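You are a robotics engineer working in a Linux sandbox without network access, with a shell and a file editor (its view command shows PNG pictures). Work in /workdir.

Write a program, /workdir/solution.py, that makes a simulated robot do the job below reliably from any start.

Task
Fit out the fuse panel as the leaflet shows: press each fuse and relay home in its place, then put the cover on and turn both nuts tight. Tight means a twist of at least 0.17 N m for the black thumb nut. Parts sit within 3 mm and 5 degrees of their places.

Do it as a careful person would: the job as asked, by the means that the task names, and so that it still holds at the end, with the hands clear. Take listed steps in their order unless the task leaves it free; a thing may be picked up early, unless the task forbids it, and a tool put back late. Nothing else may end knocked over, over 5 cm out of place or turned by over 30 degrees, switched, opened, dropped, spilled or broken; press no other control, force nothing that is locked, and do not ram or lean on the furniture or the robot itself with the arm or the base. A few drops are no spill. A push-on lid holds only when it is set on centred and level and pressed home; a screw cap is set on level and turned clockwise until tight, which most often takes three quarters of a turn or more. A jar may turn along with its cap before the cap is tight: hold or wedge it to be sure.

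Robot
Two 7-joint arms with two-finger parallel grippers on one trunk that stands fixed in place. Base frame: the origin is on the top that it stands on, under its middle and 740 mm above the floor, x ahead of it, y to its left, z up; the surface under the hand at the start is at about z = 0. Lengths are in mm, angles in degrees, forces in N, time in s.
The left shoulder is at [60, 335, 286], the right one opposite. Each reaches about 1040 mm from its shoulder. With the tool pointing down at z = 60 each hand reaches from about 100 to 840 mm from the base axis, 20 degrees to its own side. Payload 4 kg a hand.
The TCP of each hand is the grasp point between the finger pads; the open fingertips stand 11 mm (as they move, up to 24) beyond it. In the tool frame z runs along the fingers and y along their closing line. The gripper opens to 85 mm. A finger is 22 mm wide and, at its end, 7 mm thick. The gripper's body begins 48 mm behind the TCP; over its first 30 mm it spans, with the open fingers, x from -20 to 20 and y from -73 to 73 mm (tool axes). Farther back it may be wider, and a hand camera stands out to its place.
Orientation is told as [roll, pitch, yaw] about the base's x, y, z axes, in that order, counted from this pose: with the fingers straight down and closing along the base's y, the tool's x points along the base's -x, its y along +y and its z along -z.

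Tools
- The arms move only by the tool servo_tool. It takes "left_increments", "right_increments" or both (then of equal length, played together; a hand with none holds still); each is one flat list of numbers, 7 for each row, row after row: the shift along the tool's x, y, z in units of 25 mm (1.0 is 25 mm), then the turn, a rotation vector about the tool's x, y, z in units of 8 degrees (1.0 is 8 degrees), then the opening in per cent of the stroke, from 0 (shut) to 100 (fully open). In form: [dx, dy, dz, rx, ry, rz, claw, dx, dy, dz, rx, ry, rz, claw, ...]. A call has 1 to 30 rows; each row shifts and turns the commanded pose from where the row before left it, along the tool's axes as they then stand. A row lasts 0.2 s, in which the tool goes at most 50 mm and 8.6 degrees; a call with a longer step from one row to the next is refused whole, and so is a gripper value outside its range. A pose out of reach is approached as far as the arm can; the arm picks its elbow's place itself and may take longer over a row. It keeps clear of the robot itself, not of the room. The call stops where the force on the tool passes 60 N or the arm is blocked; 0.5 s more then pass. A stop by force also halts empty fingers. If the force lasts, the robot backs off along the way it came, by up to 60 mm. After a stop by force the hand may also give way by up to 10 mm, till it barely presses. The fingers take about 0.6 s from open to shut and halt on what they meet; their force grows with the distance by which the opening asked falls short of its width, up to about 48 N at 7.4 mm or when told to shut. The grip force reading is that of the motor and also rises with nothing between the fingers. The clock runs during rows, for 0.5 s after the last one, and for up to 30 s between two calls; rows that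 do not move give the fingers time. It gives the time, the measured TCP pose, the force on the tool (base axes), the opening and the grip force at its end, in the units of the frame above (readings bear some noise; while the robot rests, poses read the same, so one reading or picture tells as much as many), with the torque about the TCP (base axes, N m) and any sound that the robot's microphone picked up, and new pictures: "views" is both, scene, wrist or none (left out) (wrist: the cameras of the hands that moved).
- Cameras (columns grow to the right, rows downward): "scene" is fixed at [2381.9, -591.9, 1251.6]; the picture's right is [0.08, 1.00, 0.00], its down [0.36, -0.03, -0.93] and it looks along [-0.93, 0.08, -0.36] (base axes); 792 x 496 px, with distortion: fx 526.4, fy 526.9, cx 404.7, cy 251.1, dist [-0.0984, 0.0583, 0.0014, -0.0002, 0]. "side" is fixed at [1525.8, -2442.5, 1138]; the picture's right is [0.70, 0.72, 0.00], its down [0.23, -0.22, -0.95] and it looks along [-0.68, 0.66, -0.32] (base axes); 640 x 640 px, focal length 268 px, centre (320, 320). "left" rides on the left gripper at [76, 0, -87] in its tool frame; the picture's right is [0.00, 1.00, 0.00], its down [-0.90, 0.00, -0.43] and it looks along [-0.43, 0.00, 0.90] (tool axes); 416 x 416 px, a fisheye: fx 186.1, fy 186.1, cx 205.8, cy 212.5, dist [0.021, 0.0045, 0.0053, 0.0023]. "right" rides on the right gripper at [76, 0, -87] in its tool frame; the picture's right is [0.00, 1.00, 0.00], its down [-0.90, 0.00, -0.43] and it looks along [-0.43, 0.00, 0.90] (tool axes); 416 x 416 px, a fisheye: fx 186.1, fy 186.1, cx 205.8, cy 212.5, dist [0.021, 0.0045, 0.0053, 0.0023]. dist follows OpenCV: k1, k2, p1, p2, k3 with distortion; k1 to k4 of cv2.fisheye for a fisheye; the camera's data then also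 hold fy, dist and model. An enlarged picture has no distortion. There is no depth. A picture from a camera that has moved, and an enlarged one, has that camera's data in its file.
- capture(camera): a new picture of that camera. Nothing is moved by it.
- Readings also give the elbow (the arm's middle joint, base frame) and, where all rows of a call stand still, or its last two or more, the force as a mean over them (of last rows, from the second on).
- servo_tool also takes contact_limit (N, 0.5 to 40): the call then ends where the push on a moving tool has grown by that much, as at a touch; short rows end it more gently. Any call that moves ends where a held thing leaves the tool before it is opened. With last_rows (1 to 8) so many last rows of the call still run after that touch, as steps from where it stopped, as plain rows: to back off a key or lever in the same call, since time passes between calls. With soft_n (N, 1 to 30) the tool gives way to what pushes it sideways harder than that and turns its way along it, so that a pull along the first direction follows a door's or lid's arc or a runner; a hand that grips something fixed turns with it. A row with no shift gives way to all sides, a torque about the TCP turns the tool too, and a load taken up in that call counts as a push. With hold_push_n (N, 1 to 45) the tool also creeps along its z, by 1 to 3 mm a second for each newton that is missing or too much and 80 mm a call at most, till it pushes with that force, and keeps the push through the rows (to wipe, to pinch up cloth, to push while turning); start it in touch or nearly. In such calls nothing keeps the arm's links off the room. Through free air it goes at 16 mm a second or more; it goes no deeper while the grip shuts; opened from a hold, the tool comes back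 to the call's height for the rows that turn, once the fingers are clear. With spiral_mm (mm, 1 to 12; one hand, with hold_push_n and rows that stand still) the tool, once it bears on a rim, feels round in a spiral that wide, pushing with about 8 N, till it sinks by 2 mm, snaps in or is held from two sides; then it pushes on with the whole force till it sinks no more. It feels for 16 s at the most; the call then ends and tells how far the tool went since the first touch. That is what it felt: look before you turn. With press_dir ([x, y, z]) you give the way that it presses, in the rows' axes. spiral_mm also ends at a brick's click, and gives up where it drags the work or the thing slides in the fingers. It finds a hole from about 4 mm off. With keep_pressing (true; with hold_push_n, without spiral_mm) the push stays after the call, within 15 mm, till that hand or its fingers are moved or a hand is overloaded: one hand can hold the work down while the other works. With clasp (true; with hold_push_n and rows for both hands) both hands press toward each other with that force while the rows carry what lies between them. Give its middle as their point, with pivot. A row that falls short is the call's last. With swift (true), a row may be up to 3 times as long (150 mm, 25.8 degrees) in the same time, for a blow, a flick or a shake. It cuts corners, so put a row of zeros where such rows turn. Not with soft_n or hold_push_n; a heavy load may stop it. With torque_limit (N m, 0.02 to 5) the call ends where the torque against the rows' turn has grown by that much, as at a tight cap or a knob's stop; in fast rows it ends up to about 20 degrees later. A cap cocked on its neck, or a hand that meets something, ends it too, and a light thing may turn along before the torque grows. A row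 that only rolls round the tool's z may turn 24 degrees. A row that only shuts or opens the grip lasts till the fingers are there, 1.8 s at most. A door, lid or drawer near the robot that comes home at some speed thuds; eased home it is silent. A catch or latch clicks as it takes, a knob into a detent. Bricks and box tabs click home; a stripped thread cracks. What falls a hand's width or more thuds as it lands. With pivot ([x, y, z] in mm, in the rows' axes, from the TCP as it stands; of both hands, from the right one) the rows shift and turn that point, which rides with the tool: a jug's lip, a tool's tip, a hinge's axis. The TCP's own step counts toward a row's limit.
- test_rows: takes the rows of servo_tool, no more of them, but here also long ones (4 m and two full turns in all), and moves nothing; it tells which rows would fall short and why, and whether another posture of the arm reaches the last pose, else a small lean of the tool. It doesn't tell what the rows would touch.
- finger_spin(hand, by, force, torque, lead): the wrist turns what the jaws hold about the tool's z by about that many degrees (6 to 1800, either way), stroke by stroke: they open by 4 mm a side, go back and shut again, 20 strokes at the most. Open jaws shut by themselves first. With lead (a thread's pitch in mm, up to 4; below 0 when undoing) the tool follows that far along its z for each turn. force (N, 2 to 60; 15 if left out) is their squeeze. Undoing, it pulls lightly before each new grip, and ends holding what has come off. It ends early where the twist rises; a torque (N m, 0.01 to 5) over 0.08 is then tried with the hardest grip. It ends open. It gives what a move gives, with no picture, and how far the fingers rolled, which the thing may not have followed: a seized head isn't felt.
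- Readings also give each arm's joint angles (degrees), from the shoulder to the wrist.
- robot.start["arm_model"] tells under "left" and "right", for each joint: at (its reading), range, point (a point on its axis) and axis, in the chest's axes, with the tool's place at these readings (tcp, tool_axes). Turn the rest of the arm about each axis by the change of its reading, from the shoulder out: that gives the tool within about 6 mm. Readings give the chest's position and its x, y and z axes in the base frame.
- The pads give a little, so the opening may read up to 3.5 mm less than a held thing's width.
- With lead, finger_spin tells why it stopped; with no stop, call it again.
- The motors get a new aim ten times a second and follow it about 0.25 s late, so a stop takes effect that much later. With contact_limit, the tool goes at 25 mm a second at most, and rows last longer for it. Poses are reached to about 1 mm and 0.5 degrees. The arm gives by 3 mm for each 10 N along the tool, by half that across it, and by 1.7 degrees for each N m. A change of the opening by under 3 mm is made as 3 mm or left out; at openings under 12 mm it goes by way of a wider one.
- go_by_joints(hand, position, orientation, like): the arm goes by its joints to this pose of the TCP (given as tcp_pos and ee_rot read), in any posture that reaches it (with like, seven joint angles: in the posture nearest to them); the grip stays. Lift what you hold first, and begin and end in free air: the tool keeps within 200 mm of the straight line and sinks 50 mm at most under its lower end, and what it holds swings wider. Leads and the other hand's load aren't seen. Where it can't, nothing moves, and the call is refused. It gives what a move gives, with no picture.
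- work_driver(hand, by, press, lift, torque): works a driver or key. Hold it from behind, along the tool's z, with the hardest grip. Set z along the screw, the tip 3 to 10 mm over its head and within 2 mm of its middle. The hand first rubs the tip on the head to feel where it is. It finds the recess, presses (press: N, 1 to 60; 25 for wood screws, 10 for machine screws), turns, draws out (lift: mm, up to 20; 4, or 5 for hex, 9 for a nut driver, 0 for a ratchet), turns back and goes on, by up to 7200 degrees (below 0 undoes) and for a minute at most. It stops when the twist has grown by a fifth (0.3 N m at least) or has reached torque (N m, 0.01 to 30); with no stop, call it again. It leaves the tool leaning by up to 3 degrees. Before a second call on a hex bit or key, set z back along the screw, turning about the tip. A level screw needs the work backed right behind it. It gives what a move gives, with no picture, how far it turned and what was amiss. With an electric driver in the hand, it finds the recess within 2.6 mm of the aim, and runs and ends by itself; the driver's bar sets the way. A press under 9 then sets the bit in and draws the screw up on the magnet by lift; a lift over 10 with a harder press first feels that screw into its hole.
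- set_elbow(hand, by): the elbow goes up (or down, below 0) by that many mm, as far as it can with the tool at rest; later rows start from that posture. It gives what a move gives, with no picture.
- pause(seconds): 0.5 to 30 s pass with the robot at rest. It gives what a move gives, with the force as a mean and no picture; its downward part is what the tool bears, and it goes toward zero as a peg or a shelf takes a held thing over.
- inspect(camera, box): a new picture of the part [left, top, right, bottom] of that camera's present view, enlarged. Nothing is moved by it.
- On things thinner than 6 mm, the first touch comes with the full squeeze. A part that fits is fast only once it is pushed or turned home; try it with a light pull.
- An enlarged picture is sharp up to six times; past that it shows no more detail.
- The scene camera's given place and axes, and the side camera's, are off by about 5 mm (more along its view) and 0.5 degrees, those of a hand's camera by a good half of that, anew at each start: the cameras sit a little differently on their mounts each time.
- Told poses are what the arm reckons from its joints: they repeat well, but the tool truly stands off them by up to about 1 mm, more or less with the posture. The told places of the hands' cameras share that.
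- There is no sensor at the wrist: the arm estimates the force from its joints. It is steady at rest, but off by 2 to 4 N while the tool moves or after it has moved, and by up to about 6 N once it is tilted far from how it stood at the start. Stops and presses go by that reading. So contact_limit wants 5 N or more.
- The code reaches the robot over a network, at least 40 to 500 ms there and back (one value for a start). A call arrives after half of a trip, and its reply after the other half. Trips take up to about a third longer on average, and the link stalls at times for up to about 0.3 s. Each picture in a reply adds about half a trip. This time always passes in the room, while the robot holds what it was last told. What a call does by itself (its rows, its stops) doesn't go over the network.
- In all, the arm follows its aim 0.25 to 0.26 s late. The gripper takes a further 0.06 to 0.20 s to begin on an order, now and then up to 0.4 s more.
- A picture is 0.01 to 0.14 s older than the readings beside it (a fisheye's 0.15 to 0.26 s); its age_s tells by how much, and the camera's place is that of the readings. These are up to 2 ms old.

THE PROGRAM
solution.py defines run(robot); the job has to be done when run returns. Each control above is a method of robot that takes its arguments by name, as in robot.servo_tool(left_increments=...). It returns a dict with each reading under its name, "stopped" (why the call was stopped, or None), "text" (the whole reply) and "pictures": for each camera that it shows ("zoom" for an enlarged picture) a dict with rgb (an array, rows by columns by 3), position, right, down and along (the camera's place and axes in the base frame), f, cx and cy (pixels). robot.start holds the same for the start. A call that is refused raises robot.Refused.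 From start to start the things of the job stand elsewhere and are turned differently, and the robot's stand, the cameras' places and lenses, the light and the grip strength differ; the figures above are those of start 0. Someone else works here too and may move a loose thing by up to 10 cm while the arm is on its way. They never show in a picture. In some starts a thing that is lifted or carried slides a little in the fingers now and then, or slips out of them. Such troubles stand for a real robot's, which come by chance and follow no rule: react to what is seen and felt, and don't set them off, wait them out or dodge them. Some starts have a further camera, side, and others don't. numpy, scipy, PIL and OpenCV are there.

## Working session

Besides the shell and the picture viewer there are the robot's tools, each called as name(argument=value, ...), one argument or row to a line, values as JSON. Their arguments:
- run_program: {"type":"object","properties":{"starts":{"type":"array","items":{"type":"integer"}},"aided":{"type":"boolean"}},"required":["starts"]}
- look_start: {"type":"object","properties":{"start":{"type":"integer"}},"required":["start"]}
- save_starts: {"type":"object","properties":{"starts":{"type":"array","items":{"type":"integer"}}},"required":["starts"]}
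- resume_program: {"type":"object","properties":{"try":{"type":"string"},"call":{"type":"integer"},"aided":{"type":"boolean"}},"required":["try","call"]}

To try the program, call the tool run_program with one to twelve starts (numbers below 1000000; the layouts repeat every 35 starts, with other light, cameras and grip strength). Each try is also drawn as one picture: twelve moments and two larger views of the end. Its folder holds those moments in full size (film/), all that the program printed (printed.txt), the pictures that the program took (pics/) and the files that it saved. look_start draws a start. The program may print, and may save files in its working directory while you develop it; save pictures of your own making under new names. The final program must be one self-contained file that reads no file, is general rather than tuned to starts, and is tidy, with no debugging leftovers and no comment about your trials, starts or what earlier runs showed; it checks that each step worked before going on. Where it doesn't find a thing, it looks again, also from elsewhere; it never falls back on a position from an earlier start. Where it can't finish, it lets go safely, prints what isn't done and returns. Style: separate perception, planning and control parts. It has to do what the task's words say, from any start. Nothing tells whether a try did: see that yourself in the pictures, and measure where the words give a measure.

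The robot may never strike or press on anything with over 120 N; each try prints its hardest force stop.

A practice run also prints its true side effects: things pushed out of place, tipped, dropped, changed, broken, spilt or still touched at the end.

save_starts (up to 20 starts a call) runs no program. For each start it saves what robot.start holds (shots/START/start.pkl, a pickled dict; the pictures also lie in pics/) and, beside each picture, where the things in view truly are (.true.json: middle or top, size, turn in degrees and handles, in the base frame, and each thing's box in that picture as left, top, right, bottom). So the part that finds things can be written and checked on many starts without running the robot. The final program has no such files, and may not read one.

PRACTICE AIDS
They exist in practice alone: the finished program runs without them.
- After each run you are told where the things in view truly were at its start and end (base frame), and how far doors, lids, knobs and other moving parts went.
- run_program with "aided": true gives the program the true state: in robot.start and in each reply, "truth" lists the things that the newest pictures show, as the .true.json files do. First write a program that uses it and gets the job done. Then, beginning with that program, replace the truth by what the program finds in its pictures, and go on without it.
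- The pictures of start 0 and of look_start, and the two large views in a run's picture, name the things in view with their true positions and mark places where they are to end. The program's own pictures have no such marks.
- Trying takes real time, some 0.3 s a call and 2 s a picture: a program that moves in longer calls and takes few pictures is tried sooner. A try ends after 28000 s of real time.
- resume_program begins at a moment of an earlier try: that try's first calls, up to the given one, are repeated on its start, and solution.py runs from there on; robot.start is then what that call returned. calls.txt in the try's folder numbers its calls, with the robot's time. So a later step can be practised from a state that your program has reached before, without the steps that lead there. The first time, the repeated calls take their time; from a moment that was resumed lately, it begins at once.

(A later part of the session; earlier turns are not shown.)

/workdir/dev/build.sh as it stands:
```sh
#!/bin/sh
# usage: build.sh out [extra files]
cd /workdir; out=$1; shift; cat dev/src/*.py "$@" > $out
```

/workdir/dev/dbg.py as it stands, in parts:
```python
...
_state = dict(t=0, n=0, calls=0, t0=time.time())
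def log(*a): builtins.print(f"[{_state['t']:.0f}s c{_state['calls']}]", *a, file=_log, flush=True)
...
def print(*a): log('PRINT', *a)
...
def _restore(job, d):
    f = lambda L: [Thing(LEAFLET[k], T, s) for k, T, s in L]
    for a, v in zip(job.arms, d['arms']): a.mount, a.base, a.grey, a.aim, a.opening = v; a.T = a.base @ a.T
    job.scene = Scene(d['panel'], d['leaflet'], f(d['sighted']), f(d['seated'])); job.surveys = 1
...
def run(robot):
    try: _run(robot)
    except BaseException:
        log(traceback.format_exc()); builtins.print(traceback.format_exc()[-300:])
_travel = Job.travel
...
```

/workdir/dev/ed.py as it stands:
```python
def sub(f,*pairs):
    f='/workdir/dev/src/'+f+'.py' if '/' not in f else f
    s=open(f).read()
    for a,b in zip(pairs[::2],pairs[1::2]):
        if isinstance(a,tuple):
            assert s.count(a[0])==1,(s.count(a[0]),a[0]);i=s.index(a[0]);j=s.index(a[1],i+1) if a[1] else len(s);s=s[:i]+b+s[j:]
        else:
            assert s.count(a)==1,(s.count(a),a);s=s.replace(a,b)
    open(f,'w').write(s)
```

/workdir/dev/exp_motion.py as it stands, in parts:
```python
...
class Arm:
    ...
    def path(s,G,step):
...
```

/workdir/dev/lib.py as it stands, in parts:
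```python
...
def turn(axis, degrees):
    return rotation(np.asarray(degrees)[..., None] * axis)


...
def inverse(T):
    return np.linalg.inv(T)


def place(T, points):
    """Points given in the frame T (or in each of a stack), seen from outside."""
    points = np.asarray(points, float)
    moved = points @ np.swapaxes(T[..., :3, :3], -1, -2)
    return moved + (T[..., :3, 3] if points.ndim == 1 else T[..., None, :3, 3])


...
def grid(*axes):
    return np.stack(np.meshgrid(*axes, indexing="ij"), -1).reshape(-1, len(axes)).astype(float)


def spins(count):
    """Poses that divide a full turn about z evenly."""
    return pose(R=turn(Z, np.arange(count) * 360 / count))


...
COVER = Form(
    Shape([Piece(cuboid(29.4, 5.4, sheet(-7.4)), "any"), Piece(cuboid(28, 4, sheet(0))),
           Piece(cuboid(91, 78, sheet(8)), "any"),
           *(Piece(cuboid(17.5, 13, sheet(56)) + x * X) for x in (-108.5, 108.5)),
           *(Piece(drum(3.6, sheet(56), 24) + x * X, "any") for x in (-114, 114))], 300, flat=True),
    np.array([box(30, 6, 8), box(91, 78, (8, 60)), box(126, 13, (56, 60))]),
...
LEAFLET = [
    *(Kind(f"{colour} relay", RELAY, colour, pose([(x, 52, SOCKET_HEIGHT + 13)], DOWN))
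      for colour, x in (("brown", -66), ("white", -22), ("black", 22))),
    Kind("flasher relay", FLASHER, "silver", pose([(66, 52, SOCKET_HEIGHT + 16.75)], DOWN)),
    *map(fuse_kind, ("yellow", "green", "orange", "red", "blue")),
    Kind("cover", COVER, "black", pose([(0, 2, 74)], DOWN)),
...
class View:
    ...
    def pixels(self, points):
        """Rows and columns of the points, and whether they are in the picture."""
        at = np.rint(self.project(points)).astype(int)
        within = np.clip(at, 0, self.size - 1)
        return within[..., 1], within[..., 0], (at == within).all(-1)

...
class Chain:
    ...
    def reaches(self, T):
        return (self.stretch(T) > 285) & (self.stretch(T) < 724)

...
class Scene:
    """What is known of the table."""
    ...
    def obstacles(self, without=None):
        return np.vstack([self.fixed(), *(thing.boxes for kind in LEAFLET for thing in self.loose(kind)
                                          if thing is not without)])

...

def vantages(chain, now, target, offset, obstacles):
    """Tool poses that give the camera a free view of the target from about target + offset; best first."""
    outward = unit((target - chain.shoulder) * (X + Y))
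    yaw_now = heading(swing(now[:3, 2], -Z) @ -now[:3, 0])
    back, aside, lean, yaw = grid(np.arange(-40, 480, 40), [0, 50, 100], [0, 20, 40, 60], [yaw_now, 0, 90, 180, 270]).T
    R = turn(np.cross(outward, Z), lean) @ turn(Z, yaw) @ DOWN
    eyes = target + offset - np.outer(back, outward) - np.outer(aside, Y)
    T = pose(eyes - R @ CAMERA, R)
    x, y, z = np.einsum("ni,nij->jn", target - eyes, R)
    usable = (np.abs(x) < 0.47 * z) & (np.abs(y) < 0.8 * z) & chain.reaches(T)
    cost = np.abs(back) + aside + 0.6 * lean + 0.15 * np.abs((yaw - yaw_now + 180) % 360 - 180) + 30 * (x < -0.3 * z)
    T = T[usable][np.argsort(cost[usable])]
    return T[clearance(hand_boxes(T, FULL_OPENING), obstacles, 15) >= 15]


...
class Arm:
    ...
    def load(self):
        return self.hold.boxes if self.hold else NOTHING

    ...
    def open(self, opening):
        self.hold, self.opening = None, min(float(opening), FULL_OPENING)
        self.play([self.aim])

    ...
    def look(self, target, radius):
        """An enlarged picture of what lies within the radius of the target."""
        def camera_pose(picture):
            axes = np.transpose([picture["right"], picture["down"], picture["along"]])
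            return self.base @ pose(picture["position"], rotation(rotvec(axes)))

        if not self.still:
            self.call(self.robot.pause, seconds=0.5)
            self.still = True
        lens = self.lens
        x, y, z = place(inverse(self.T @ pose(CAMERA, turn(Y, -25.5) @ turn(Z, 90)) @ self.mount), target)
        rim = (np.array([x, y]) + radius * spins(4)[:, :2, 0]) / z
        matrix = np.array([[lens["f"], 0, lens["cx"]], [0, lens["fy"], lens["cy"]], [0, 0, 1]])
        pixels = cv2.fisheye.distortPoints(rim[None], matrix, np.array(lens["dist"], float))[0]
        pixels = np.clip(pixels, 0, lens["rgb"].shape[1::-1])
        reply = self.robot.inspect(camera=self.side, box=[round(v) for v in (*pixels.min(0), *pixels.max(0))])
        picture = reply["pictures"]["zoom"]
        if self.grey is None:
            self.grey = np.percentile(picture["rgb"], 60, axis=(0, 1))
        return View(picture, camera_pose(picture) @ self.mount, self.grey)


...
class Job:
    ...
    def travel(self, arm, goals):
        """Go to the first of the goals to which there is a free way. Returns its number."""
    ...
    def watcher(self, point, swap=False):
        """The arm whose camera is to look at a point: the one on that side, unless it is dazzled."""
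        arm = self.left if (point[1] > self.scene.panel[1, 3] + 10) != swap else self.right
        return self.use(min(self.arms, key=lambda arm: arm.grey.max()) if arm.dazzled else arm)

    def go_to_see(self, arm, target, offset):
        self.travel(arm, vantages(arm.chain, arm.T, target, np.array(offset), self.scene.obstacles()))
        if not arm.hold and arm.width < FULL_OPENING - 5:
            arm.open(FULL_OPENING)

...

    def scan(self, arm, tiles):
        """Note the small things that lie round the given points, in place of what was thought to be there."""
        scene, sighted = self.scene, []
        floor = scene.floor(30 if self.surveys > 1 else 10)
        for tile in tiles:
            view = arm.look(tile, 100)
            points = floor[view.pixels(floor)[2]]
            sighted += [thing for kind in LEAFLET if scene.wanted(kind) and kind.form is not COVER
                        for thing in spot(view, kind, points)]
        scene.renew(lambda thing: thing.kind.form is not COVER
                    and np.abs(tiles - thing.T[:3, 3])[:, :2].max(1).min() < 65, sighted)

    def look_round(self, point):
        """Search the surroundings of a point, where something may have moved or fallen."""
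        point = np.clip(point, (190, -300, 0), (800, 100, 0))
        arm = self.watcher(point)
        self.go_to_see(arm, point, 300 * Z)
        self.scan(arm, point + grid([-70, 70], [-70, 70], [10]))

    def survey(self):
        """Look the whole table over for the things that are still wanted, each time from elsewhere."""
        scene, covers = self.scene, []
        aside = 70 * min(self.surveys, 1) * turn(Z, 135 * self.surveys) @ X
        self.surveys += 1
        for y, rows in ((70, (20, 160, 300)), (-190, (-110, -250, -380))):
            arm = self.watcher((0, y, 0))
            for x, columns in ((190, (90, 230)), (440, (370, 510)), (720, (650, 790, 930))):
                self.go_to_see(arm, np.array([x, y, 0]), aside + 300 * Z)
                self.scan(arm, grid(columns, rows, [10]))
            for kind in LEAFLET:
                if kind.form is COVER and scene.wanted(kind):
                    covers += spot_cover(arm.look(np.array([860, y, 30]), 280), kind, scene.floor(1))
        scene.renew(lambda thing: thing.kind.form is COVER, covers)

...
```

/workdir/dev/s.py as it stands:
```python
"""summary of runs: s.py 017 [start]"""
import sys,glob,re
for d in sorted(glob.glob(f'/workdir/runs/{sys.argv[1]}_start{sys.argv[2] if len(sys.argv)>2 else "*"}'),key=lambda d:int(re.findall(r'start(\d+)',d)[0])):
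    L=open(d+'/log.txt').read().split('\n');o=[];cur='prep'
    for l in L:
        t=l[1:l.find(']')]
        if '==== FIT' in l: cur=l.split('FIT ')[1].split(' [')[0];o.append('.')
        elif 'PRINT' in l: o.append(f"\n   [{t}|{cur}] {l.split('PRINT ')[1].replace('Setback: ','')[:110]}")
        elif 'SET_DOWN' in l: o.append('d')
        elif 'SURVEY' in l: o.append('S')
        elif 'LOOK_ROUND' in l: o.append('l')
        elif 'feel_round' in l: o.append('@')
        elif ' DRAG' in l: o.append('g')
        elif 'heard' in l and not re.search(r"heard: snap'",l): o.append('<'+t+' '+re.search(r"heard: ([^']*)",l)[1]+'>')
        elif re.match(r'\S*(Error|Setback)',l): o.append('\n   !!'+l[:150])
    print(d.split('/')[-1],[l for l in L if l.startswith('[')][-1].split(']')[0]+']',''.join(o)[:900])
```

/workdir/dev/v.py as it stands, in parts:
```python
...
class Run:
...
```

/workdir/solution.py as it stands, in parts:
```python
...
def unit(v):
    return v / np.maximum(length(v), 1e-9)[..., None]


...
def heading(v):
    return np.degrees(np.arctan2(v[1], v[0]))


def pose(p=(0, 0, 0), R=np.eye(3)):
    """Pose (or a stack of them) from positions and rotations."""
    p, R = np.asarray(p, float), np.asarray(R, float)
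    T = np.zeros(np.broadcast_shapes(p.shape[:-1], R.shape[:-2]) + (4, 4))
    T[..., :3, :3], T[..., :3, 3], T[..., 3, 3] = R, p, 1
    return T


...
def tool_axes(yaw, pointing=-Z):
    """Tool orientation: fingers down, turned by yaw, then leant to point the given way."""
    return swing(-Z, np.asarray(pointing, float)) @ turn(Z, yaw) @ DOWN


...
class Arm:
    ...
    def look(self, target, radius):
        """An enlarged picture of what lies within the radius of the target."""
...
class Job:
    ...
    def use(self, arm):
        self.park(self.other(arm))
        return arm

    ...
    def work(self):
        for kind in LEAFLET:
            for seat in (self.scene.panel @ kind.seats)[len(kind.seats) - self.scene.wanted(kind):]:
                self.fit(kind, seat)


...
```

```bash
cd /workdir && grep -v '^    ' runs/017_start0/log.txt | cut -c1-150; python3 - <<'EOF'
import sys;sys.path.insert(0,'/workdir/dev')
from v import *
np.set_printoptions(precision=2,suppress=True)
for r in ('017_start0','017_start6'):
    R=Run(r)
    for v in R.views[-3:]: print(v['n'],v['side'],v['tool'][:3,3],v['tool'][:3,0],v['tool'][:3,2],v['target'],place(inverse(v['T']),v['target']),v['f'])
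EOF
```

```text
[33s c21] cal [-0.81  2.65  6.93  0.03  0.06  0.03] [580.03 -40.01   0.  ] -0.07 0.22
[68s c40] cal [-0.04  0.73 -2.83 -0.12 -0.13 -0.04] [580.09 -39.92   0.  ] -0.11 0.23
[76s c45] SURVEY
[158s c96] Traceback (most recent call last):
  File "solution.py", line 1628, in run
  File "solution.py", line 1654, in run2
  File "solution.py", line 1548, in prepare
  File "solution.py", line 1596, in g
  File "solution.py", line 1313, in survey
  File "solution.py", line 1290, in scan
  File "solution.py", line 1572, in _look2
  File "solution.py", line 1182, in look
Refused: the box must be [left, top, right, bottom]

48 right [ 483.6 -128.   213.3] [-0.58 -0.81  0.  ] [-0.  0. -1.] [ 510. -380.   10.] [-166.81 -229.27  206.58] 222.2
49 right [ 790.  -122.   237.5] [-0.54 -0.81 -0.25] [ 0.33  0.07 -0.94] [ 650. -110.   10.] [ 169.43 -153.9   203.88] 217.6
50 right [ 790.  -122.   237.5] [-0.54 -0.81 -0.25] [ 0.33  0.07 -0.94] [ 650. -250.   10.] [  87.23 -251.24  145.88] 185.4
26 left [440.03  -6.34 212.9 ] [0. 1. 0.] [-0.  0. -1.] [510. 300.  10.] [  71.6  -333.02  162.28] 179.6
27 left [745.99 -16.19 227.5 ] [ 0.02  0.99 -0.13] [ 0.32 -0.13 -0.94] [650.  20.  10.] [-157.69  -97.85  237.  ] 406.8
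28 left [745.99 -16.19 227.5 ] [ 0.02  0.99 -0.13] [ 0.32 -0.13 -0.94] [650. 160.  10.] [-154.96 -214.98  160.36] 221.9
```

```bash
cd /workdir && python3 - <<'EOF'
import sys;sys.path.insert(0,'dev')
from ed import sub
sub('d_plan','''def vantages(chain, now, target, offset, obstacles):
    """Tool poses that give the camera a free view of the target from about target + offset; best first."""
''','''def vantages(chain, now, targets, offset, obstacles):
    """Tool poses that give the camera a free view of the targets, from about the offset; best first."""
    target = targets.mean(0)
''','''    x, y, z = np.einsum("ni,nij->jn", target - eyes, R)
    usable = (np.abs(x) < 0.47 * z) & (np.abs(y) < 0.8 * z) & chain.reaches(T)
    cost = np.abs(back) + aside + 0.6 * lean + 0.15 * np.abs((yaw - yaw_now + 180) % 360 - 180) + 30 * (x < -0.3 * z)
''','''    x, y, z = np.einsum("kni,nij->jkn", targets[:, None] - eyes, R)
    usable = np.all((np.abs(x) < 0.47 * z) & (np.abs(y) < 0.8 * z), 0) & chain.reaches(T)
    cost = (np.abs(back) + aside + 0.6 * lean + 0.15 * np.abs((yaw - yaw_now + 180) % 360 - 180)
            + 30 * np.any(x < -0.3 * z, 0))
''')
sub('e_arm','''        rim = (np.array([x, y]) + radius * spins(4)[:, :2, 0]) / z
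''','''        rim = np.clip((np.array([x, y]) + radius * spins(4)[:, :2, 0]) / max(z, 1), -4, 4)
''','''        pixels = np.clip(pixels, 0, lens["rgb"].shape[1::-1])
        reply = self.robot.inspect(camera=self.side, box=[round(v) for v in (*pixels.min(0), *pixels.max(0))])
        picture = reply["pictures"]["zoom"]
''','''        size = np.array(lens["rgb"].shape[1::-1])
        corners = *np.clip(pixels.min(0), 0, size - 20), *np.clip(pixels.max(0), 20, size)
        picture = self.robot.inspect(camera=self.side, box=[round(v) for v in corners])["pictures"]["zoom"]
''')
sub('f_job','''    def go_to_see(self, arm, target, offset):
        self.travel(arm, vantages(arm.chain, arm.T, target, np.array(offset), self.scene.obstacles()))''','''    def go_to_see(self, arm, targets, offset):
        self.travel(arm, vantages(arm.chain, arm.T, np.atleast_2d(targets), offset, self.scene.obstacles()))''',
'''    def scan(self, arm, tiles):''','''    def scan(self, arm, tiles, offset):''',
'''        for tile in tiles:
''','''        self.go_to_see(arm, tiles, offset)
        for tile in tiles:
''',
'''        arm = self.watcher(point)
        self.go_to_see(arm, point, 300 * Z)
        self.scan(arm, point + grid([-70, 70], [-70, 70], [10]))''','''        self.scan(self.watcher(point), point + grid([-70, 70], [-70, 70], [10]), 300 * Z)''',
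'(190, -300, 0), (800, 100, 0)','(160, -330, 0), (850, 180, 0)',
('            for x, columns in','            for kind in LEAFLET:\n                if kind.form is COVER and'),'''            for columns in ((90, 230), (370, 510), (650, 790, 930)):
                self.scan(arm, grid(columns, rows, [10]), aside + (0, y - rows[1], 290))
''')
EOF
dev/build.sh dev/lib.py; cat > tmp/t9.py <<'EOF'
import sys,pickle,time;sys.path.insert(0,'/workdir/dev')
from lib import *
np.set_printoptions(precision=2,suppress=True)
PL=pickle.load(open('tmp/panels.pkl','rb'))
class Rb: start=pickle.load(open('/workdir/shots/0/start.pkl','rb'))
job=Job(Rb);sc=Scene(*PL[4])
for n in (0,1,2):
 aside = 70 * min(n, 1) * turn(Z, 135 * n) @ X
 for a,y, rows in ((job.left,70, (20, 160, 300)), (job.right,-190, (-110, -250, -380))):
  for columns in ((90, 230), (370, 510), (650, 790, 930)):
    V=vantages(a.chain,a.T,grid(columns,rows,[10]),aside+(0,y-rows[1],290),sc.obstacles());print(len(V),*((V[0,:3,3].round(),V[0,:3,0],V[0,:3,2]) if len(V) else ()))
EOF
python3 tmp/t9.py;dev/build.sh solution.py dev/dbg.py tmp/exp.py
```

```text
50 [236.  70. 213.] [-1. -0.  0.] [ 0.  0. -1.]
9 [516.  70. 213.] [-1. -0.  0.] [ 0.  0. -1.]
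18 [513. 118. 186.] [0.78 0.05 0.62] [ 0.62 -0.15 -0.77]
161 [ 236. -187.  213.] [-1.  0.  0.] [ 0.  0. -1.]
60 [ 516. -187.  213.] [-1.  0.  0.] [ 0.  0. -1.]
76 [ 772. -198.  244.] [-0.94  0.01 -0.34] [ 0.34  0.04 -0.94]
70 [187. 120. 213.] [-1. -0.  0.] [ 0.  0. -1.]
16 [315. 119. 213.] [ 1. -0.  0.] [ 0.  0. -1.]
27 [763. 132. 244.] [-0.94 -0.02 -0.33] [ 0.33 -0.08 -0.94]
127 [ 187. -187.  213.] [-1.  0.  0.] [ 0.  0. -1.]
57 [ 315. -187.  213.] [ 1. -0.  0.] [ 0.  0. -1.]
68 [ 762. -194.  244.] [-0.94  0.01 -0.34] [ 0.34  0.04 -0.94]
13 [196.  70. 213.] [-1. -0.  0.] [ 0.  0. -1.]
0
3 [396.  76. 186.] [0.78 0.05 0.62] [ 0.62 -0.15 -0.77]
188 [ 236. -257.  213.] [-1.  0.  0.] [ 0.  0. -1.]
53 [ 516. -257.  213.] [-1.  0.  0.] [ 0.  0. -1.]
55 [ 772. -268.  244.] [-0.94  0.01 -0.34] [ 0.34  0.04 -0.94]
```

```bash
cd /workdir && python3 - <<'EOF'
import sys;sys.path.insert(0,'dev')
from ed import sub
sub('d_plan','(np.abs(x) < 0.47 * z) & (np.abs(y) < 0.8 * z), 0)','(np.abs(x) < 0.5 * z) & (np.abs(y) < z), 0)','30 * np.any(x < -0.3 * z, 0))','30 * np.mean((x < -0.3 * z) | (np.abs(y) > 0.8 * z), 0))')
EOF
dev/build.sh dev/lib.py; python3 tmp/t9.py | cut -c1-22 | paste - - - ; dev/build.sh solution.py dev/dbg.py tmp/exp.py
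```

```text
66 [236.  70. 213.] [-	36 [516.  70. 213.] [-	47 [774.  92. 244.] [-
176 [ 236. -187.  213.	74 [ 516. -187.  213.]	101 [ 714. -187.  213.
96 [187. 120. 213.] [-	39 [467. 120. 213.] [-	50 [763. 132. 244.] [-
164 [ 187. -137.  213.	85 [ 467. -137.  213.]	99 [ 762. -144.  244.]
24 [216.  35. 213.] [-	9 [480.  17. 213.] [-1	20 [592.  66. 281.] [-
211 [ 236. -257.  213.	82 [ 516. -257.  213.]	81 [ 714. -257.  213.]
```

run_program(
  starts=[0],
  aided=true,
)

```text
start 0: the program ran to its end; ended at 1615 s after 1226 calls; force stops 0; side effects: none; picture: runs/018_start0/film.png
truly, at the start (base frame, mm): panel cover middle [872.0, -7.0, 34.0], turned -2.0 degrees; yellow blade fuse middle [171.0, 46.0, 4.0], turned 63.0 degrees; yellow blade fuse middle [131.0, -98.0, 4.0], turned 5.0 degrees; yellow blade fuse middle [379.0, 81.0, 4.0], turned -53.0 degrees; yellow blade fuse middle [552.0, 90.0, 4.0], turned -111.0 degrees; green blade fuse middle [313.0, -218.0, 4.0], turned -127.0 degrees; green blade fuse middle [435.0, 51.0, 4.0], turned -5.0 degrees; green blade fuse middle [218.0, 105.0, 4.0], turned -25.0 degrees; orange blade fuse middle [470.0, 12.0, 8.0], turned -180.0 degrees; orange blade fuse middle [300.0, 128.0, 4.0], turned -53.0 degrees; red blade fuse middle [580.0, -250.0, 4.0], turned 2.0 degrees; blue blade fuse middle [545.0, -171.0, 4.0], turned -37.0 degrees; blue blade fuse middle [463.0, 134.0, 4.0], turned 12.0 degrees; brown relay middle [495.0, -261.0, 14.0], turned -140.0 degrees; white relay middle [231.0, 177.0, 14.0], turned -53.0 degrees; black relay middle [258.0, -229.0, 14.0], turned 95.0 degrees
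truly, at the end (base frame, mm): panel cover middle [873.0, -7.0, 34.0], turned -2.0 degrees; yellow blade fuse middle [171.0, 46.0, 4.0], turned 63.0 degrees; yellow blade fuse middle [131.0, -98.0, 4.0], turned 5.0 degrees; yellow blade fuse middle [379.0, 81.0, 4.0], turned -53.0 degrees; yellow blade fuse middle [552.0, 90.0, 4.0], turned -111.0 degrees; green blade fuse middle [313.0, -218.0, 4.0], turned -127.0 degrees; green blade fuse middle [435.0, 51.0, 4.0], turned -5.0 degrees; green blade fuse middle [218.0, 105.0, 4.0], turned -25.0 degrees; orange blade fuse middle [470.0, 12.0, 8.0], turned -180.0 degrees; orange blade fuse middle [300.0, 128.0, 4.0], turned -53.0 degrees; red blade fuse middle [580.0, -250.0, 4.0], turned 2.0 degrees; blue blade fuse middle [545.0, -171.0, 4.0], turned -37.0 degrees; blue blade fuse middle [463.0, 134.0, 4.0], turned 12.0 degrees; brown relay middle [495.0, -261.0, 14.0], turned -140.0 degrees; white relay middle [231.0, 177.0, 14.0], turned -53.0 degrees; black relay middle [258.0, -229.0, 14.0], turned 95.0 degrees
^^^^
  File "solution.py", line 1624, in _fit2
    return _fit(self, kind, seat)
  File "solution.py", line 1535, in fit
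    put(self.fetch(kind, seat, passed_over), seat)
    ~~~^^^^^^^^^^^^^^^^^^^^^^^^^^^^^^^^^^^^^^^^^^^
  File "solution.py", line 1651, in screw_on
    raise SystemExit
SystemExit
```

```bash
cd /workdir && python3 dev/s.py 018; sed -n '/mast/,$p' runs/018_start0/log.txt | grep -v '^    '| sed 's/the force on the tool changed.*//' | cut -c1-190 | head -90
```

```text
018_start0 [1614s c1226] S.
   [224s c135|cover] the left jaws shut to 16.1 mm on the cover.l
   [254s c160|cover] the left jaws shut to 16.1 mm on the cover.llSlSlS
   [522s c396|cover] no cover is to be seen.llSlSS
   [820s c631|cover] no cover is to be seen.llSSlS
   [1141s c883|cover] no cover is to be seen.llSlSS
   [1460s c1133|cover] no cover is to be seen..d
[173s c107] mast 59
[178s c110] mast 60
[190s c116] mast 61
[194s c119] mast 62
[194s c119] ==== FIT cover [580.1 -38.2  74. ] real 182 [ -9.  14.  -1.  86.   0.  80. 120.] [ -53.   34. -110.  111.    4.   78.  120.]
[212s c128]    locate v 63 0.44 [870.  -6.] <cover [871.4  -7.5  57.5] up[ 0.   -0.01 -1.  ] s=0.44>
[212s c128] PICK <cover [871.4  -7.5  57.5] up[ 0.   -0.01 -1.  ] s=0.44> [580.1 -38.2  74. ]
[219s c132]    refine v 66 [ 0.71  0.47  0.   -0.   -0.    0.02] 0.20
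[220s c133]    settle [835.6  -6.   98.3] [ 0.   0.  23.8] -> None L [835.4  -5.5  98. ] F [ 0.  -0.9  0.4] w 25.5
[223s c134]    feel [ 23.3  -0.7 -23.4] 8 -> False L [859.4  -6.5  75. ] F [-1.3 -0.4  0.6] w 25.5
[224s c135] PRINT Setback: the left jaws shut to 16.1 mm on the cover.
[224s c135] RECOVER
[226s c137] LOOK_ROUND [859.4  -6.6  75.3]
[242s c153]    locate v 71 0.44 [871.  -8.] <cover [871.6  -7.4  57.6] up[ 0.01 -0.   -1.  ] s=0.41>
[242s c153] PICK <cover [871.6  -7.4  57.6] up[ 0.01 -0.   -1.  ] s=0.41> [580.1 -38.2  74. ]
[249s c157]    refine v 74 [ 0.34  0.58 -0.    0.   -0.01 -0.02] 0.24
[251s c158]    settle [835.5  -5.5  98.3] [ 0.   0.  23.8] -> None L [835.5  -5.3  98.1] F [-0.6  1.  -1. ] w 26.0
[253s c159]    feel [ 23.3  -0.9 -23.3] 8 -> False L [858.7  -6.7  74.9] F [-0.4 -0.2  0.1] w 25.5
[254s c160] PRINT Setback: the left jaws shut to 16.1 mm on the cover.
[254s c160] RECOVER
[256s c162] LOOK_ROUND [858.9  -6.5  75.2]
[279s c179]    locate v 79 0.41 [872.  -7.] <cover [872.   -7.1  58. ] up[-0.   -0.01 -1.  ] s=0.37>
[279s c179] LOOK_ROUND [871.6  -7.4  57.6]
[288s c186] SURVEY
[362s c254]    locate v 130 0.49 [871.  -9.] <cover [871.9  -7.2  57.7] up[-0.    0.01 -1.  ] s=0.39>
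[362s c254] LOOK_ROUND [871.3  -8.6  57.2]
[377s c262] SURVEY
[454s c330]    locate v 181 0.43 [873.  -8.] <cover [872.6  -7.6  57.8] up[ 0.   -0.01 -1.  ] s=0.37>
[454s c330] LOOK_ROUND [872.9  -8.5  58.7]
[467s c337] SURVEY
[522s c396] PRINT Setback: no cover is to be seen.
[522s c396] RECOVER
[527s c398] LOOK_ROUND [ 638.7 -151.8  192.9]
[542s c413]    locate v 236 0.41 [871.  -9.] <cover [872.6  -6.4  57.7] up[ 0.01  0.01 -1.  ] s=0.35>
[542s c413] LOOK_ROUND [871.   -8.7  57.6]
[553s c420] SURVEY
[628s c486]    locate v 287 0.47 [872.  -7.] <cover [872.1  -7.1  57.9] up[-0.   -0.01 -1.  ] s=0.39>
[628s c486] LOOK_ROUND [871.6  -7.3  57.9]
[641s c493] SURVEY
[726s c561]    locate v 338 0.18 [ 246. -260.] <cover [ 256.9 -248.2   63.1] up[ 0. -0. -1.] s=0.03>
[741s c570]    locate v 341 0.10 [ 576. -148.] <cover [ 583.8 -137.2   59.1] up[-0.  0. -1.] s=0.06>
[741s c570] SURVEY
[820s c631] PRINT Setback: no cover is to be seen.
[820s c631] RECOVER
[827s c633] LOOK_ROUND [ 714.1 -166.7  212.7]
[842s c648]    locate v 392 0.50 [871.  -7.] <cover [872.7  -7.6  57.5] up[ 0.   -0.01 -1.  ] s=0.35>
[842s c648] LOOK_ROUND [871.2  -7.2  57.7]
[850s c655] SURVEY
[951s c723]    locate v 443 0.37 [874.  -7.] <cover [871.9  -6.9  57.8] up[ 0.   -0.01 -1.  ] s=0.37>
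[968s c732]    locate v 446 0.11 [ 597. -138.] <cover [ 587.8 -135.3   63.7] up[ 0.01 -0.   -1.  ] s=0.05>
[968s c732] SURVEY
[1043s c803]    locate v 493 0.42 [871.  -6.] <cover [872.2  -7.2  58. ] up[-0.   -0.01 -1.  ] s=0.36>
[1043s c803] LOOK_ROUND [871.1  -6.3  57.9]
[1076s c821]    locate v 500 0.11 [ 588. -117.] <cover [ 587.4 -106.4   62.1] up[-0.    0.01 -1.  ] s=0.09>
[1076s c821] SURVEY
[1141s c883] PRINT Setback: no cover is to be seen.
[1141s c883] RECOVER
[1147s c885] LOOK_ROUND [ 762.1 -143.7  244.2]
[1173s c900]    locate v 551 0.47 [872.  -9.] <cover [871.6  -7.6  57.4] up[ 0.   -0.01 -1.  ] s=0.37>
[1173s c900] LOOK_ROUND [871.7  -8.6  56.4]
[1208s c918]    locate v 558 0.20 [ 892. -435.] <cover [ 888.3 -449.    59.6] up[ 0.  0. -1.] s=0.04>
[1208s c918] SURVEY
[1291s c989]    locate v 605 0.44 [873.  -9.] <cover [872.3  -7.4  57.6] up[ 0.01 -0.01 -1.  ] s=0.35>
[1291s c989] LOOK_ROUND [872.9  -9.   58.6]
[1304s c996] SURVEY
[1370s c1062]    locate v 656 0.39 [873.  -7.] <cover [872.6  -7.6  57.5] up[ 0.   -0.01 -1.  ] s=0.37>
[1391s c1071]    locate v 659 0.12 [ 285. -299.] <cover [ 296.  -308.4   57.9] up[ 0.   -0.01 -1.  ] s=0.02>
[1391s c1071] SURVEY
[1460s c1133] PRINT Setback: no cover is to be seen.
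[1460s c1133] ==== FIT thumb nut [466.1 -37.8  24. ] real 1577 [  1.  52. -33.  45.  32.  69. 155.] [ -9.  14.  -1.  86.   0.  80. 120.]
[1481s c1142]    locate v 706 0.73 [ 859. -187.] <thumb nut [ 857.9 -187.5    8.5] up[ 0. -0. -1.] s=0.56>
[1481s c1142] PICK <thumb nut [ 857.9 -187.5    8.5] up[ 0. -0. -1.] s=0.56> [466.1 -37.8  24. ]
[1492s c1146]    refine v 709 [ 0.07 -0.29  0.   -0.   -0.   -0.  ] 0.57
[1494s c1147]    settle [ 847.4 -178.7   44.6] [ 0.   0.  22.7] -> None R [ 847.1 -178.5   45.7] F [-1.   0.8 -1.1] w 37.7
[1495s c1148]    feel [  7.3  -6.2 -16.6] 8 -> False R [ 854.2 -184.5   28.2] F [-0.2  1.5 -1. ] w 37.7
[1497s c1149]    shut hold[ 5.5  0.  19.6]z[ 0.5  -0.    0.86]w24 -> None R [ 854.3 -184.6   28.2] F [-0.2  1.4 -0.7] w 22.4
[1498s c1150] SET_DOWN R
[1506s c1152]    TEXT right ["stopped in row 18 (right hand): 
[1506s c1152]    feel [ -0.  -0. -68.] 6 -> True R [ 676. -237.   28.] F [ 2.2 -0.5 -0.3] w 22.4
[1524s c1164]    locate v 710 1.00 [ 680. -240.] <thumb nut [ 680.3 -239.6    8.6] up[ 0.  0. -1.] s=0.53>
[1524s c1164] PICK <thumb nut [ 680.3 -239.6    8.6] up[ 0.  0. -1.] s=0.53> [466.1 -37.8  24. ]
[1530s c1168]    refine v 713 [-1.66 -0.12  0.   -0.    0.   -0.01] 0.53
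[1531s c1170]    settle [ 678.6 -239.7   41.3] [ 0.   0.  22.7] -> None R [ 678.  -239.5   40.5] F [-0.5  1.2 -0.6] w 39.5
[1533s c1171]    feel [ -0.    0.  -15.2] 8 -> False R [ 678.1 -239.8   24.5] F [ 0.6 -0.2  0.3] w 39.5
[1534s c1172]    shut hold[ 0.5  0.  15.9]z[0. 0. 1.]w24 -> None R [ 678.1 -239.9   24.8] F [ 0.5 -0.5  0.7] w 23.1
[1544s c1177]    refine v 715 [ 1.22  0.14  0.84  0.02  0.1  -0.01] 0.54
[1544s c1177]    refine v 715 [-2.09 -0.    4.46  0.02  0.9   0.  ] 0.62
[1545s c1178]    settle [467.8 -37.9  57.2] [[  7.7  10.5  22.7]
 [ -4.3 -10.2  22.7]] -> None R [467.7 -38.2  56.6] F [ 0.8  1.8 -0.1] w 23.1
[1546s c1179]    TEXT right ["stopped in row 6 (right hand): 
```

```bash
cd /workdir && sed -n '/touch/,$p' runs/018_start0/log.txt | grep -E 'touch|turn z|heard' | cut -c1-150 | head -20;  OMP_NUM_THREADS=1 python3 dev/v.py 018_start0 59-66,710-717 0.75
```

```text
[1546s c1179] touch z 7.8 yaw 180 [468.3 -37.9] F [0.7 0.2 1.1] M [-0.03 -0.14  0.35] w 23.1
[1548s c1180] turn z 7.7 yaw 152 [468. -39.] F [-0.7 -1.9  7.1] M [-0.04 -0.19  0.36] w 22.9
[1555s c1184] turn z 4.8 yaw 152 [467.5 -39. ] F [-1.  -1.2  4.2] M [ 0.09 -0.04  0.29] w 22.4
[1563s c1190] turn z 1.9 yaw 152 [467.6 -38.9] F [-2.3 -2.2  6.9] M [ 0.09 -0.28  0.28] w 23.1
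[1569s c1194] turn z -0.5 yaw 152 [467.2 -38.6] F [-2.6 -1.6  5.3] M [-0.01 -0.15  0.34] w 23.7
[1575s c1198] turn z -2.4 yaw 152 [467.4 -38.8] F [-2.3 -1.   5.1] M [-0.12 -0.26  0.36] w 22.9
[1582s c1202] turn z -4.1 yaw 152 [467.7 -38.6] F [-2.4 -1.2  5.3] M [ 0.12 -0.32  0.36] w 22.1
[1590s c1208] turn z -6.6 yaw 152 [467.6 -38.8] F [-2.7 -1.1  4.1] M [ 0.09 -0.38  0.36] w 23.1
[1597s c1212] turn z -9.4 yaw 152 [467.6 -39.1] F [-1.4 -1.8  6.4] M [ 0.08 -0.08  0.26] w 23.7
[1603s c1216] turn z -11.8 yaw 152 [467.5 -38.7] F [-4.  -2.   6.5] M [ 0.05 -0.21  0.42] w 22.9
[1610s c1220] turn z -12.5 yaw 173 [467.9 -38.1] F [-0.3  1.6  0.7] M [-0.04 -0.28  0.28] w 21.6
```

View /workdir/tmp/a.png

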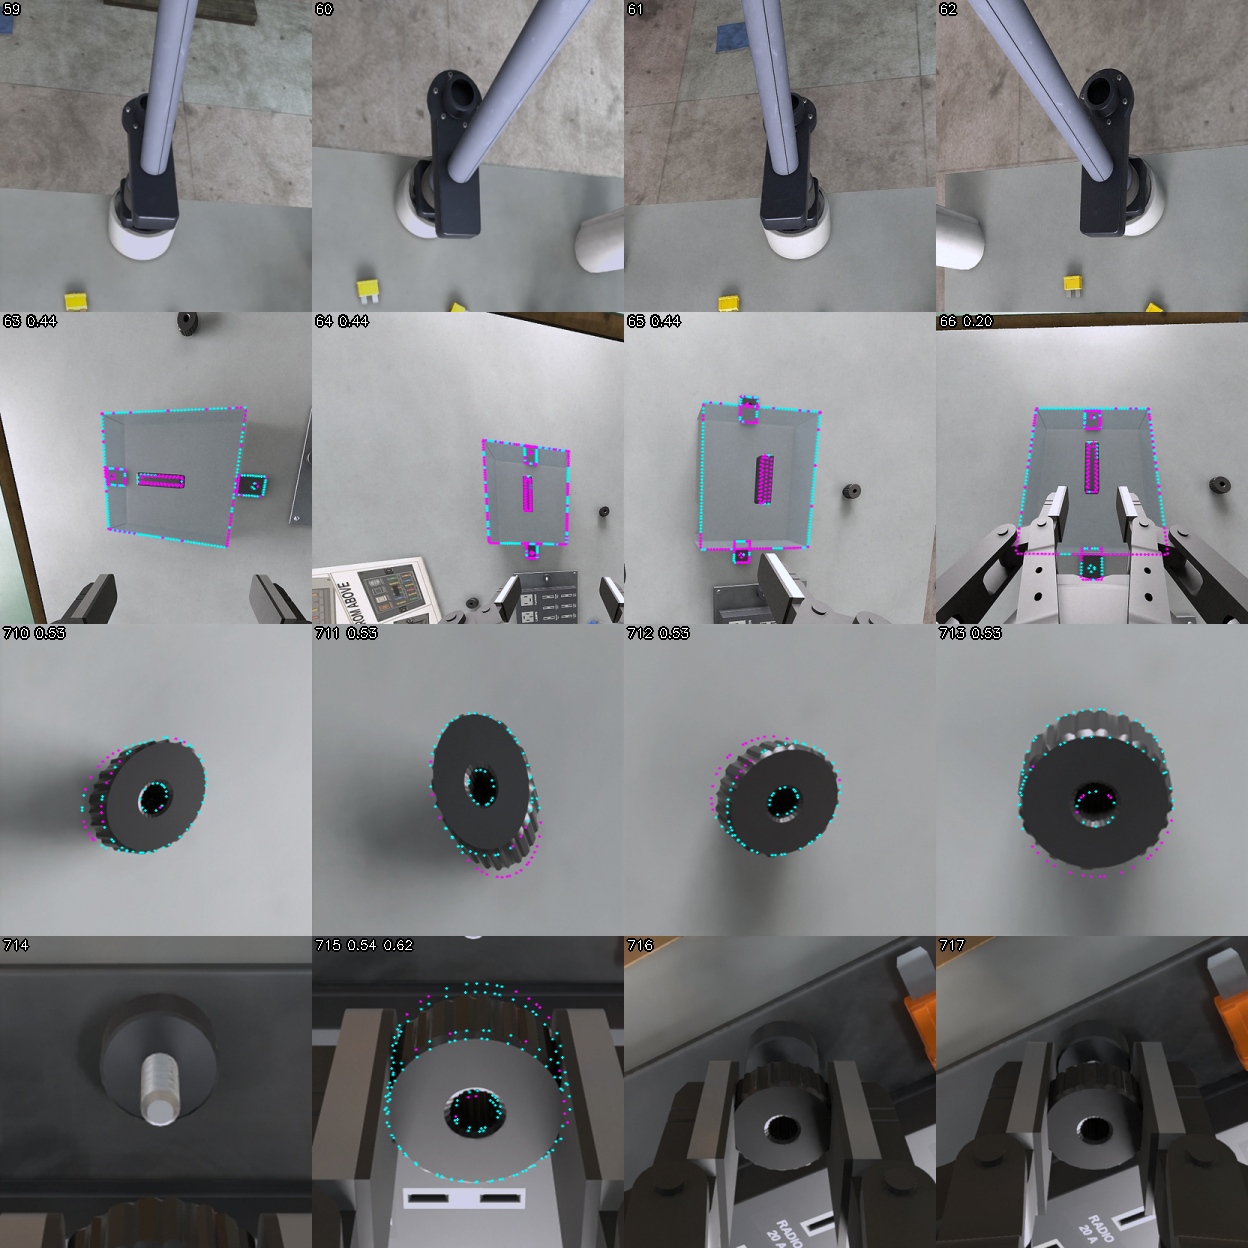

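```bash
cd /workdir && ls runs/009_start0/*.pkl | xargs -n1 basename | sed 's/.pkl//' | tr '\n' ' '; grep -n 'FIT' runs/018_start0/log.txt | cut -c1-60; cat > tmp/exp.py <<'EOF'
def run2(robot):
    job = Job(robot); _restore(job, STATE); arm = job.use(job.right)
    nut = np.array([857.9, -187.5, 8]); cov = np.array([871.5, -7.5, 60])
    def see(p, d, dist, rad):
        d = unit(np.array(d, float)); R = tool_axes(heading(d) + 180, d)
        try: job.travel(arm, [pose(p - k * d, R) for k in (dist, dist + 40, dist + 80, dist + 120)])
        except Setback as e: log(e); return
        for q, r in rad: arm.look(q, r); log('view', _state['n'] - 1, d)
    see(nut + 50 * Z, (1, 0.2, -0.2), 70, [(nut, 20)])
    see(nut, (1, 0.2, -0.7), 50, [(nut, 20)])
    ear = cov + (-114, 4, -58)
    see(cov + 15 * Z, (1, 0.1, -0.3), 90, [(cov, 45), (ear, 30), (cov - 30 * Z, 130)])
    see(cov + 15 * Z, (0.7, 1, -0.3), 130, [(cov, 45), (ear, 30), (cov - 30 * Z, 130)])
    see(cov + 15 * Z, (1, 0.4, -1), 40, [(cov, 45), (cov - 30 * Z, 130)])
    see(ear, (1, 0.4, -1.5), 70, [(ear, 30)])
_run = run2
EOF
cat > dev/res.py <<'EOF'
"""res.py RUN index [extra files]: builds solution.py that resumes from the index-th saved state"""
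import sys,os,pickle;sys.path.insert(0,'/workdir/dev')
from v import *
R=Run(sys.argv[1]);S=[e for e in R.events if e['tag']=='state'][int(sys.argv[2])]
open('/workdir/tmp/state.py','w').write(f"STATE = pickle.loads({pickle.dumps(S)!r})\ndef _run(robot):\n    job = Job(robot); _restore(job, STATE); job.work()\n")
os.system('/workdir/dev/build.sh solution.py dev/dbg.py tmp/state.py '+' '.join(sys.argv[3:]));print(R.d,'call',S['calls'])
EOF
cat >> dev/dbg.py <<'EOF'
_survey = Job.survey
def _survey2(self):
    if self.surveys > 3: raise SystemExit('too many surveys')
    _survey(self)
Job.survey = _survey2
EOF
sed -i 's/builtins.print(traceback.format_exc()\[-300:\])/builtins.print(traceback.format_exc()[-80:])/' dev/dbg.py
python3 dev/res.py 018_start0 0 tmp/exp.py; sed -n '119,120p' runs/018_start0/calls.txt
```

```text
c0 c1 cc0 cc1 ccc0 ccc1 g0_040 g0_far g90_000 g90_020 g90_030 g90_040 g90_060 g90_100 o_black0 o_black1 o_brown0 o_brown1 o_flash0 o_flash1 o_nut0 o_nut1 o_red0 o_red1 p00 p01 p04 p05 p06 p07 p10 p11 p12 p13 p16 p17 p18 p19 r0 r1 r2 rr0 rr1 rr2 s02 s03 s08 s09 s14 s15 s20 s21 start 8:[194s c119] ==== FIT cover [580.1 -38.2  74. ] real 182 [ 
73:[1460s c1133] ==== FIT thumb nut [466.1 -37.8  24. ] real
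/workdir/runs/018_start0 call 119
119 194.6 s inspect
120 200.5 s go_by_joints
```

resume_program(
  try="018_start0",
  call=119,
  aided=true,
)

```text
start 0: the program ran to its end; ended at 249 s after 34 calls; force stops 0; side effects: none; picture: runs/019_start0/film.png
truly, at the start (base frame, mm): panel cover middle [872.0, -7.0, 34.0], turned -2.0 degrees; yellow blade fuse middle [171.0, 46.0, 4.0], turned 63.0 degrees; yellow blade fuse middle [131.0, -98.0, 4.0], turned 5.0 degrees; yellow blade fuse middle [379.0, 81.0, 4.0], turned -53.0 degrees; yellow blade fuse middle [552.0, 90.0, 4.0], turned -111.0 degrees; green blade fuse middle [313.0, -218.0, 4.0], turned -127.0 degrees; green blade fuse middle [435.0, 51.0, 4.0], turned -5.0 degrees; green blade fuse middle [218.0, 105.0, 4.0], turned -25.0 degrees; orange blade fuse middle [470.0, 12.0, 8.0], turned -180.0 degrees; orange blade fuse middle [300.0, 128.0, 4.0], turned -53.0 degrees; red blade fuse middle [580.0, -250.0, 4.0], turned 2.0 degrees; blue blade fuse middle [545.0, -171.0, 4.0], turned -37.0 degrees; blue blade fuse middle [463.0, 134.0, 4.0], turned 12.0 degrees; brown relay middle [495.0, -261.0, 14.0], turned -140.0 degrees; white relay middle [231.0, 177.0, 14.0], turned -53.0 degrees; black relay middle [258.0, -229.0, 14.0], turned 95.0 degrees
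truly, at the end (base frame, mm): panel cover middle [872.0, -7.0, 34.0], turned -2.0 degrees; yellow blade fuse middle [171.0, 46.0, 4.0], turned 63.0 degrees; yellow blade fuse middle [131.0, -98.0, 4.0], turned 5.0 degrees; yellow blade fuse middle [379.0, 81.0, 4.0], turned -53.0 degrees; green blade fuse middle [313.0, -218.0, 4.0], turned -127.0 degrees; green blade fuse middle [435.0, 51.0, 4.0], turned -5.0 degrees; green blade fuse middle [218.0, 105.0, 4.0], turned -25.0 degrees; orange blade fuse middle [470.0, 12.0, 8.0], turned -180.0 degrees; orange blade fuse middle [300.0, 128.0, 4.0], turned -53.0 degrees; red blade fuse middle [580.0, -250.0, 4.0], turned 2.0 degrees; blue blade fuse middle [545.0, -171.0, 4.0], turned -37.0 degrees; blue blade fuse middle [463.0, 134.0, 4.0], turned 12.0 degrees; brown relay middle [495.0, -261.0, 14.0], turned -140.0 degrees; white relay middle [231.0, 177.0, 14.0], turned -53.0 degrees; black relay middle [258.0, -229.0, 14.0], turned 95.0 degrees; flasher relay middle [329.0, -139.0, 15.0], turned -179.0 degrees
```

```bash
cd /workdir && d=$(ls -d runs/019*); cat $d/log.txt | cut -c1-100 | head -20; OMP_NUM_THREADS=1 python3 dev/v.py /workdir/$d 0-10 0.9 4
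```

```text
[210s c8] view 0 [ 0.96  0.19 -0.19]
[214s c11] view 1 [ 0.81  0.16 -0.57]
[219s c15] view 2 [ 0.95  0.1  -0.29]
[219s c16] view 3 [ 0.95  0.1  -0.29]
[219s c17] view 4 [ 0.95  0.1  -0.29]
[232s c22] view 5 [ 0.56  0.8  -0.24]
[232s c23] view 6 [ 0.56  0.8  -0.24]
[232s c24] view 7 [ 0.56  0.8  -0.24]
[243s c29] view 8 [ 0.68  0.27 -0.68]
[243s c30] view 9 [ 0.68  0.27 -0.68]
[248s c34] view 10 [ 0.54  0.22 -0.81]
```

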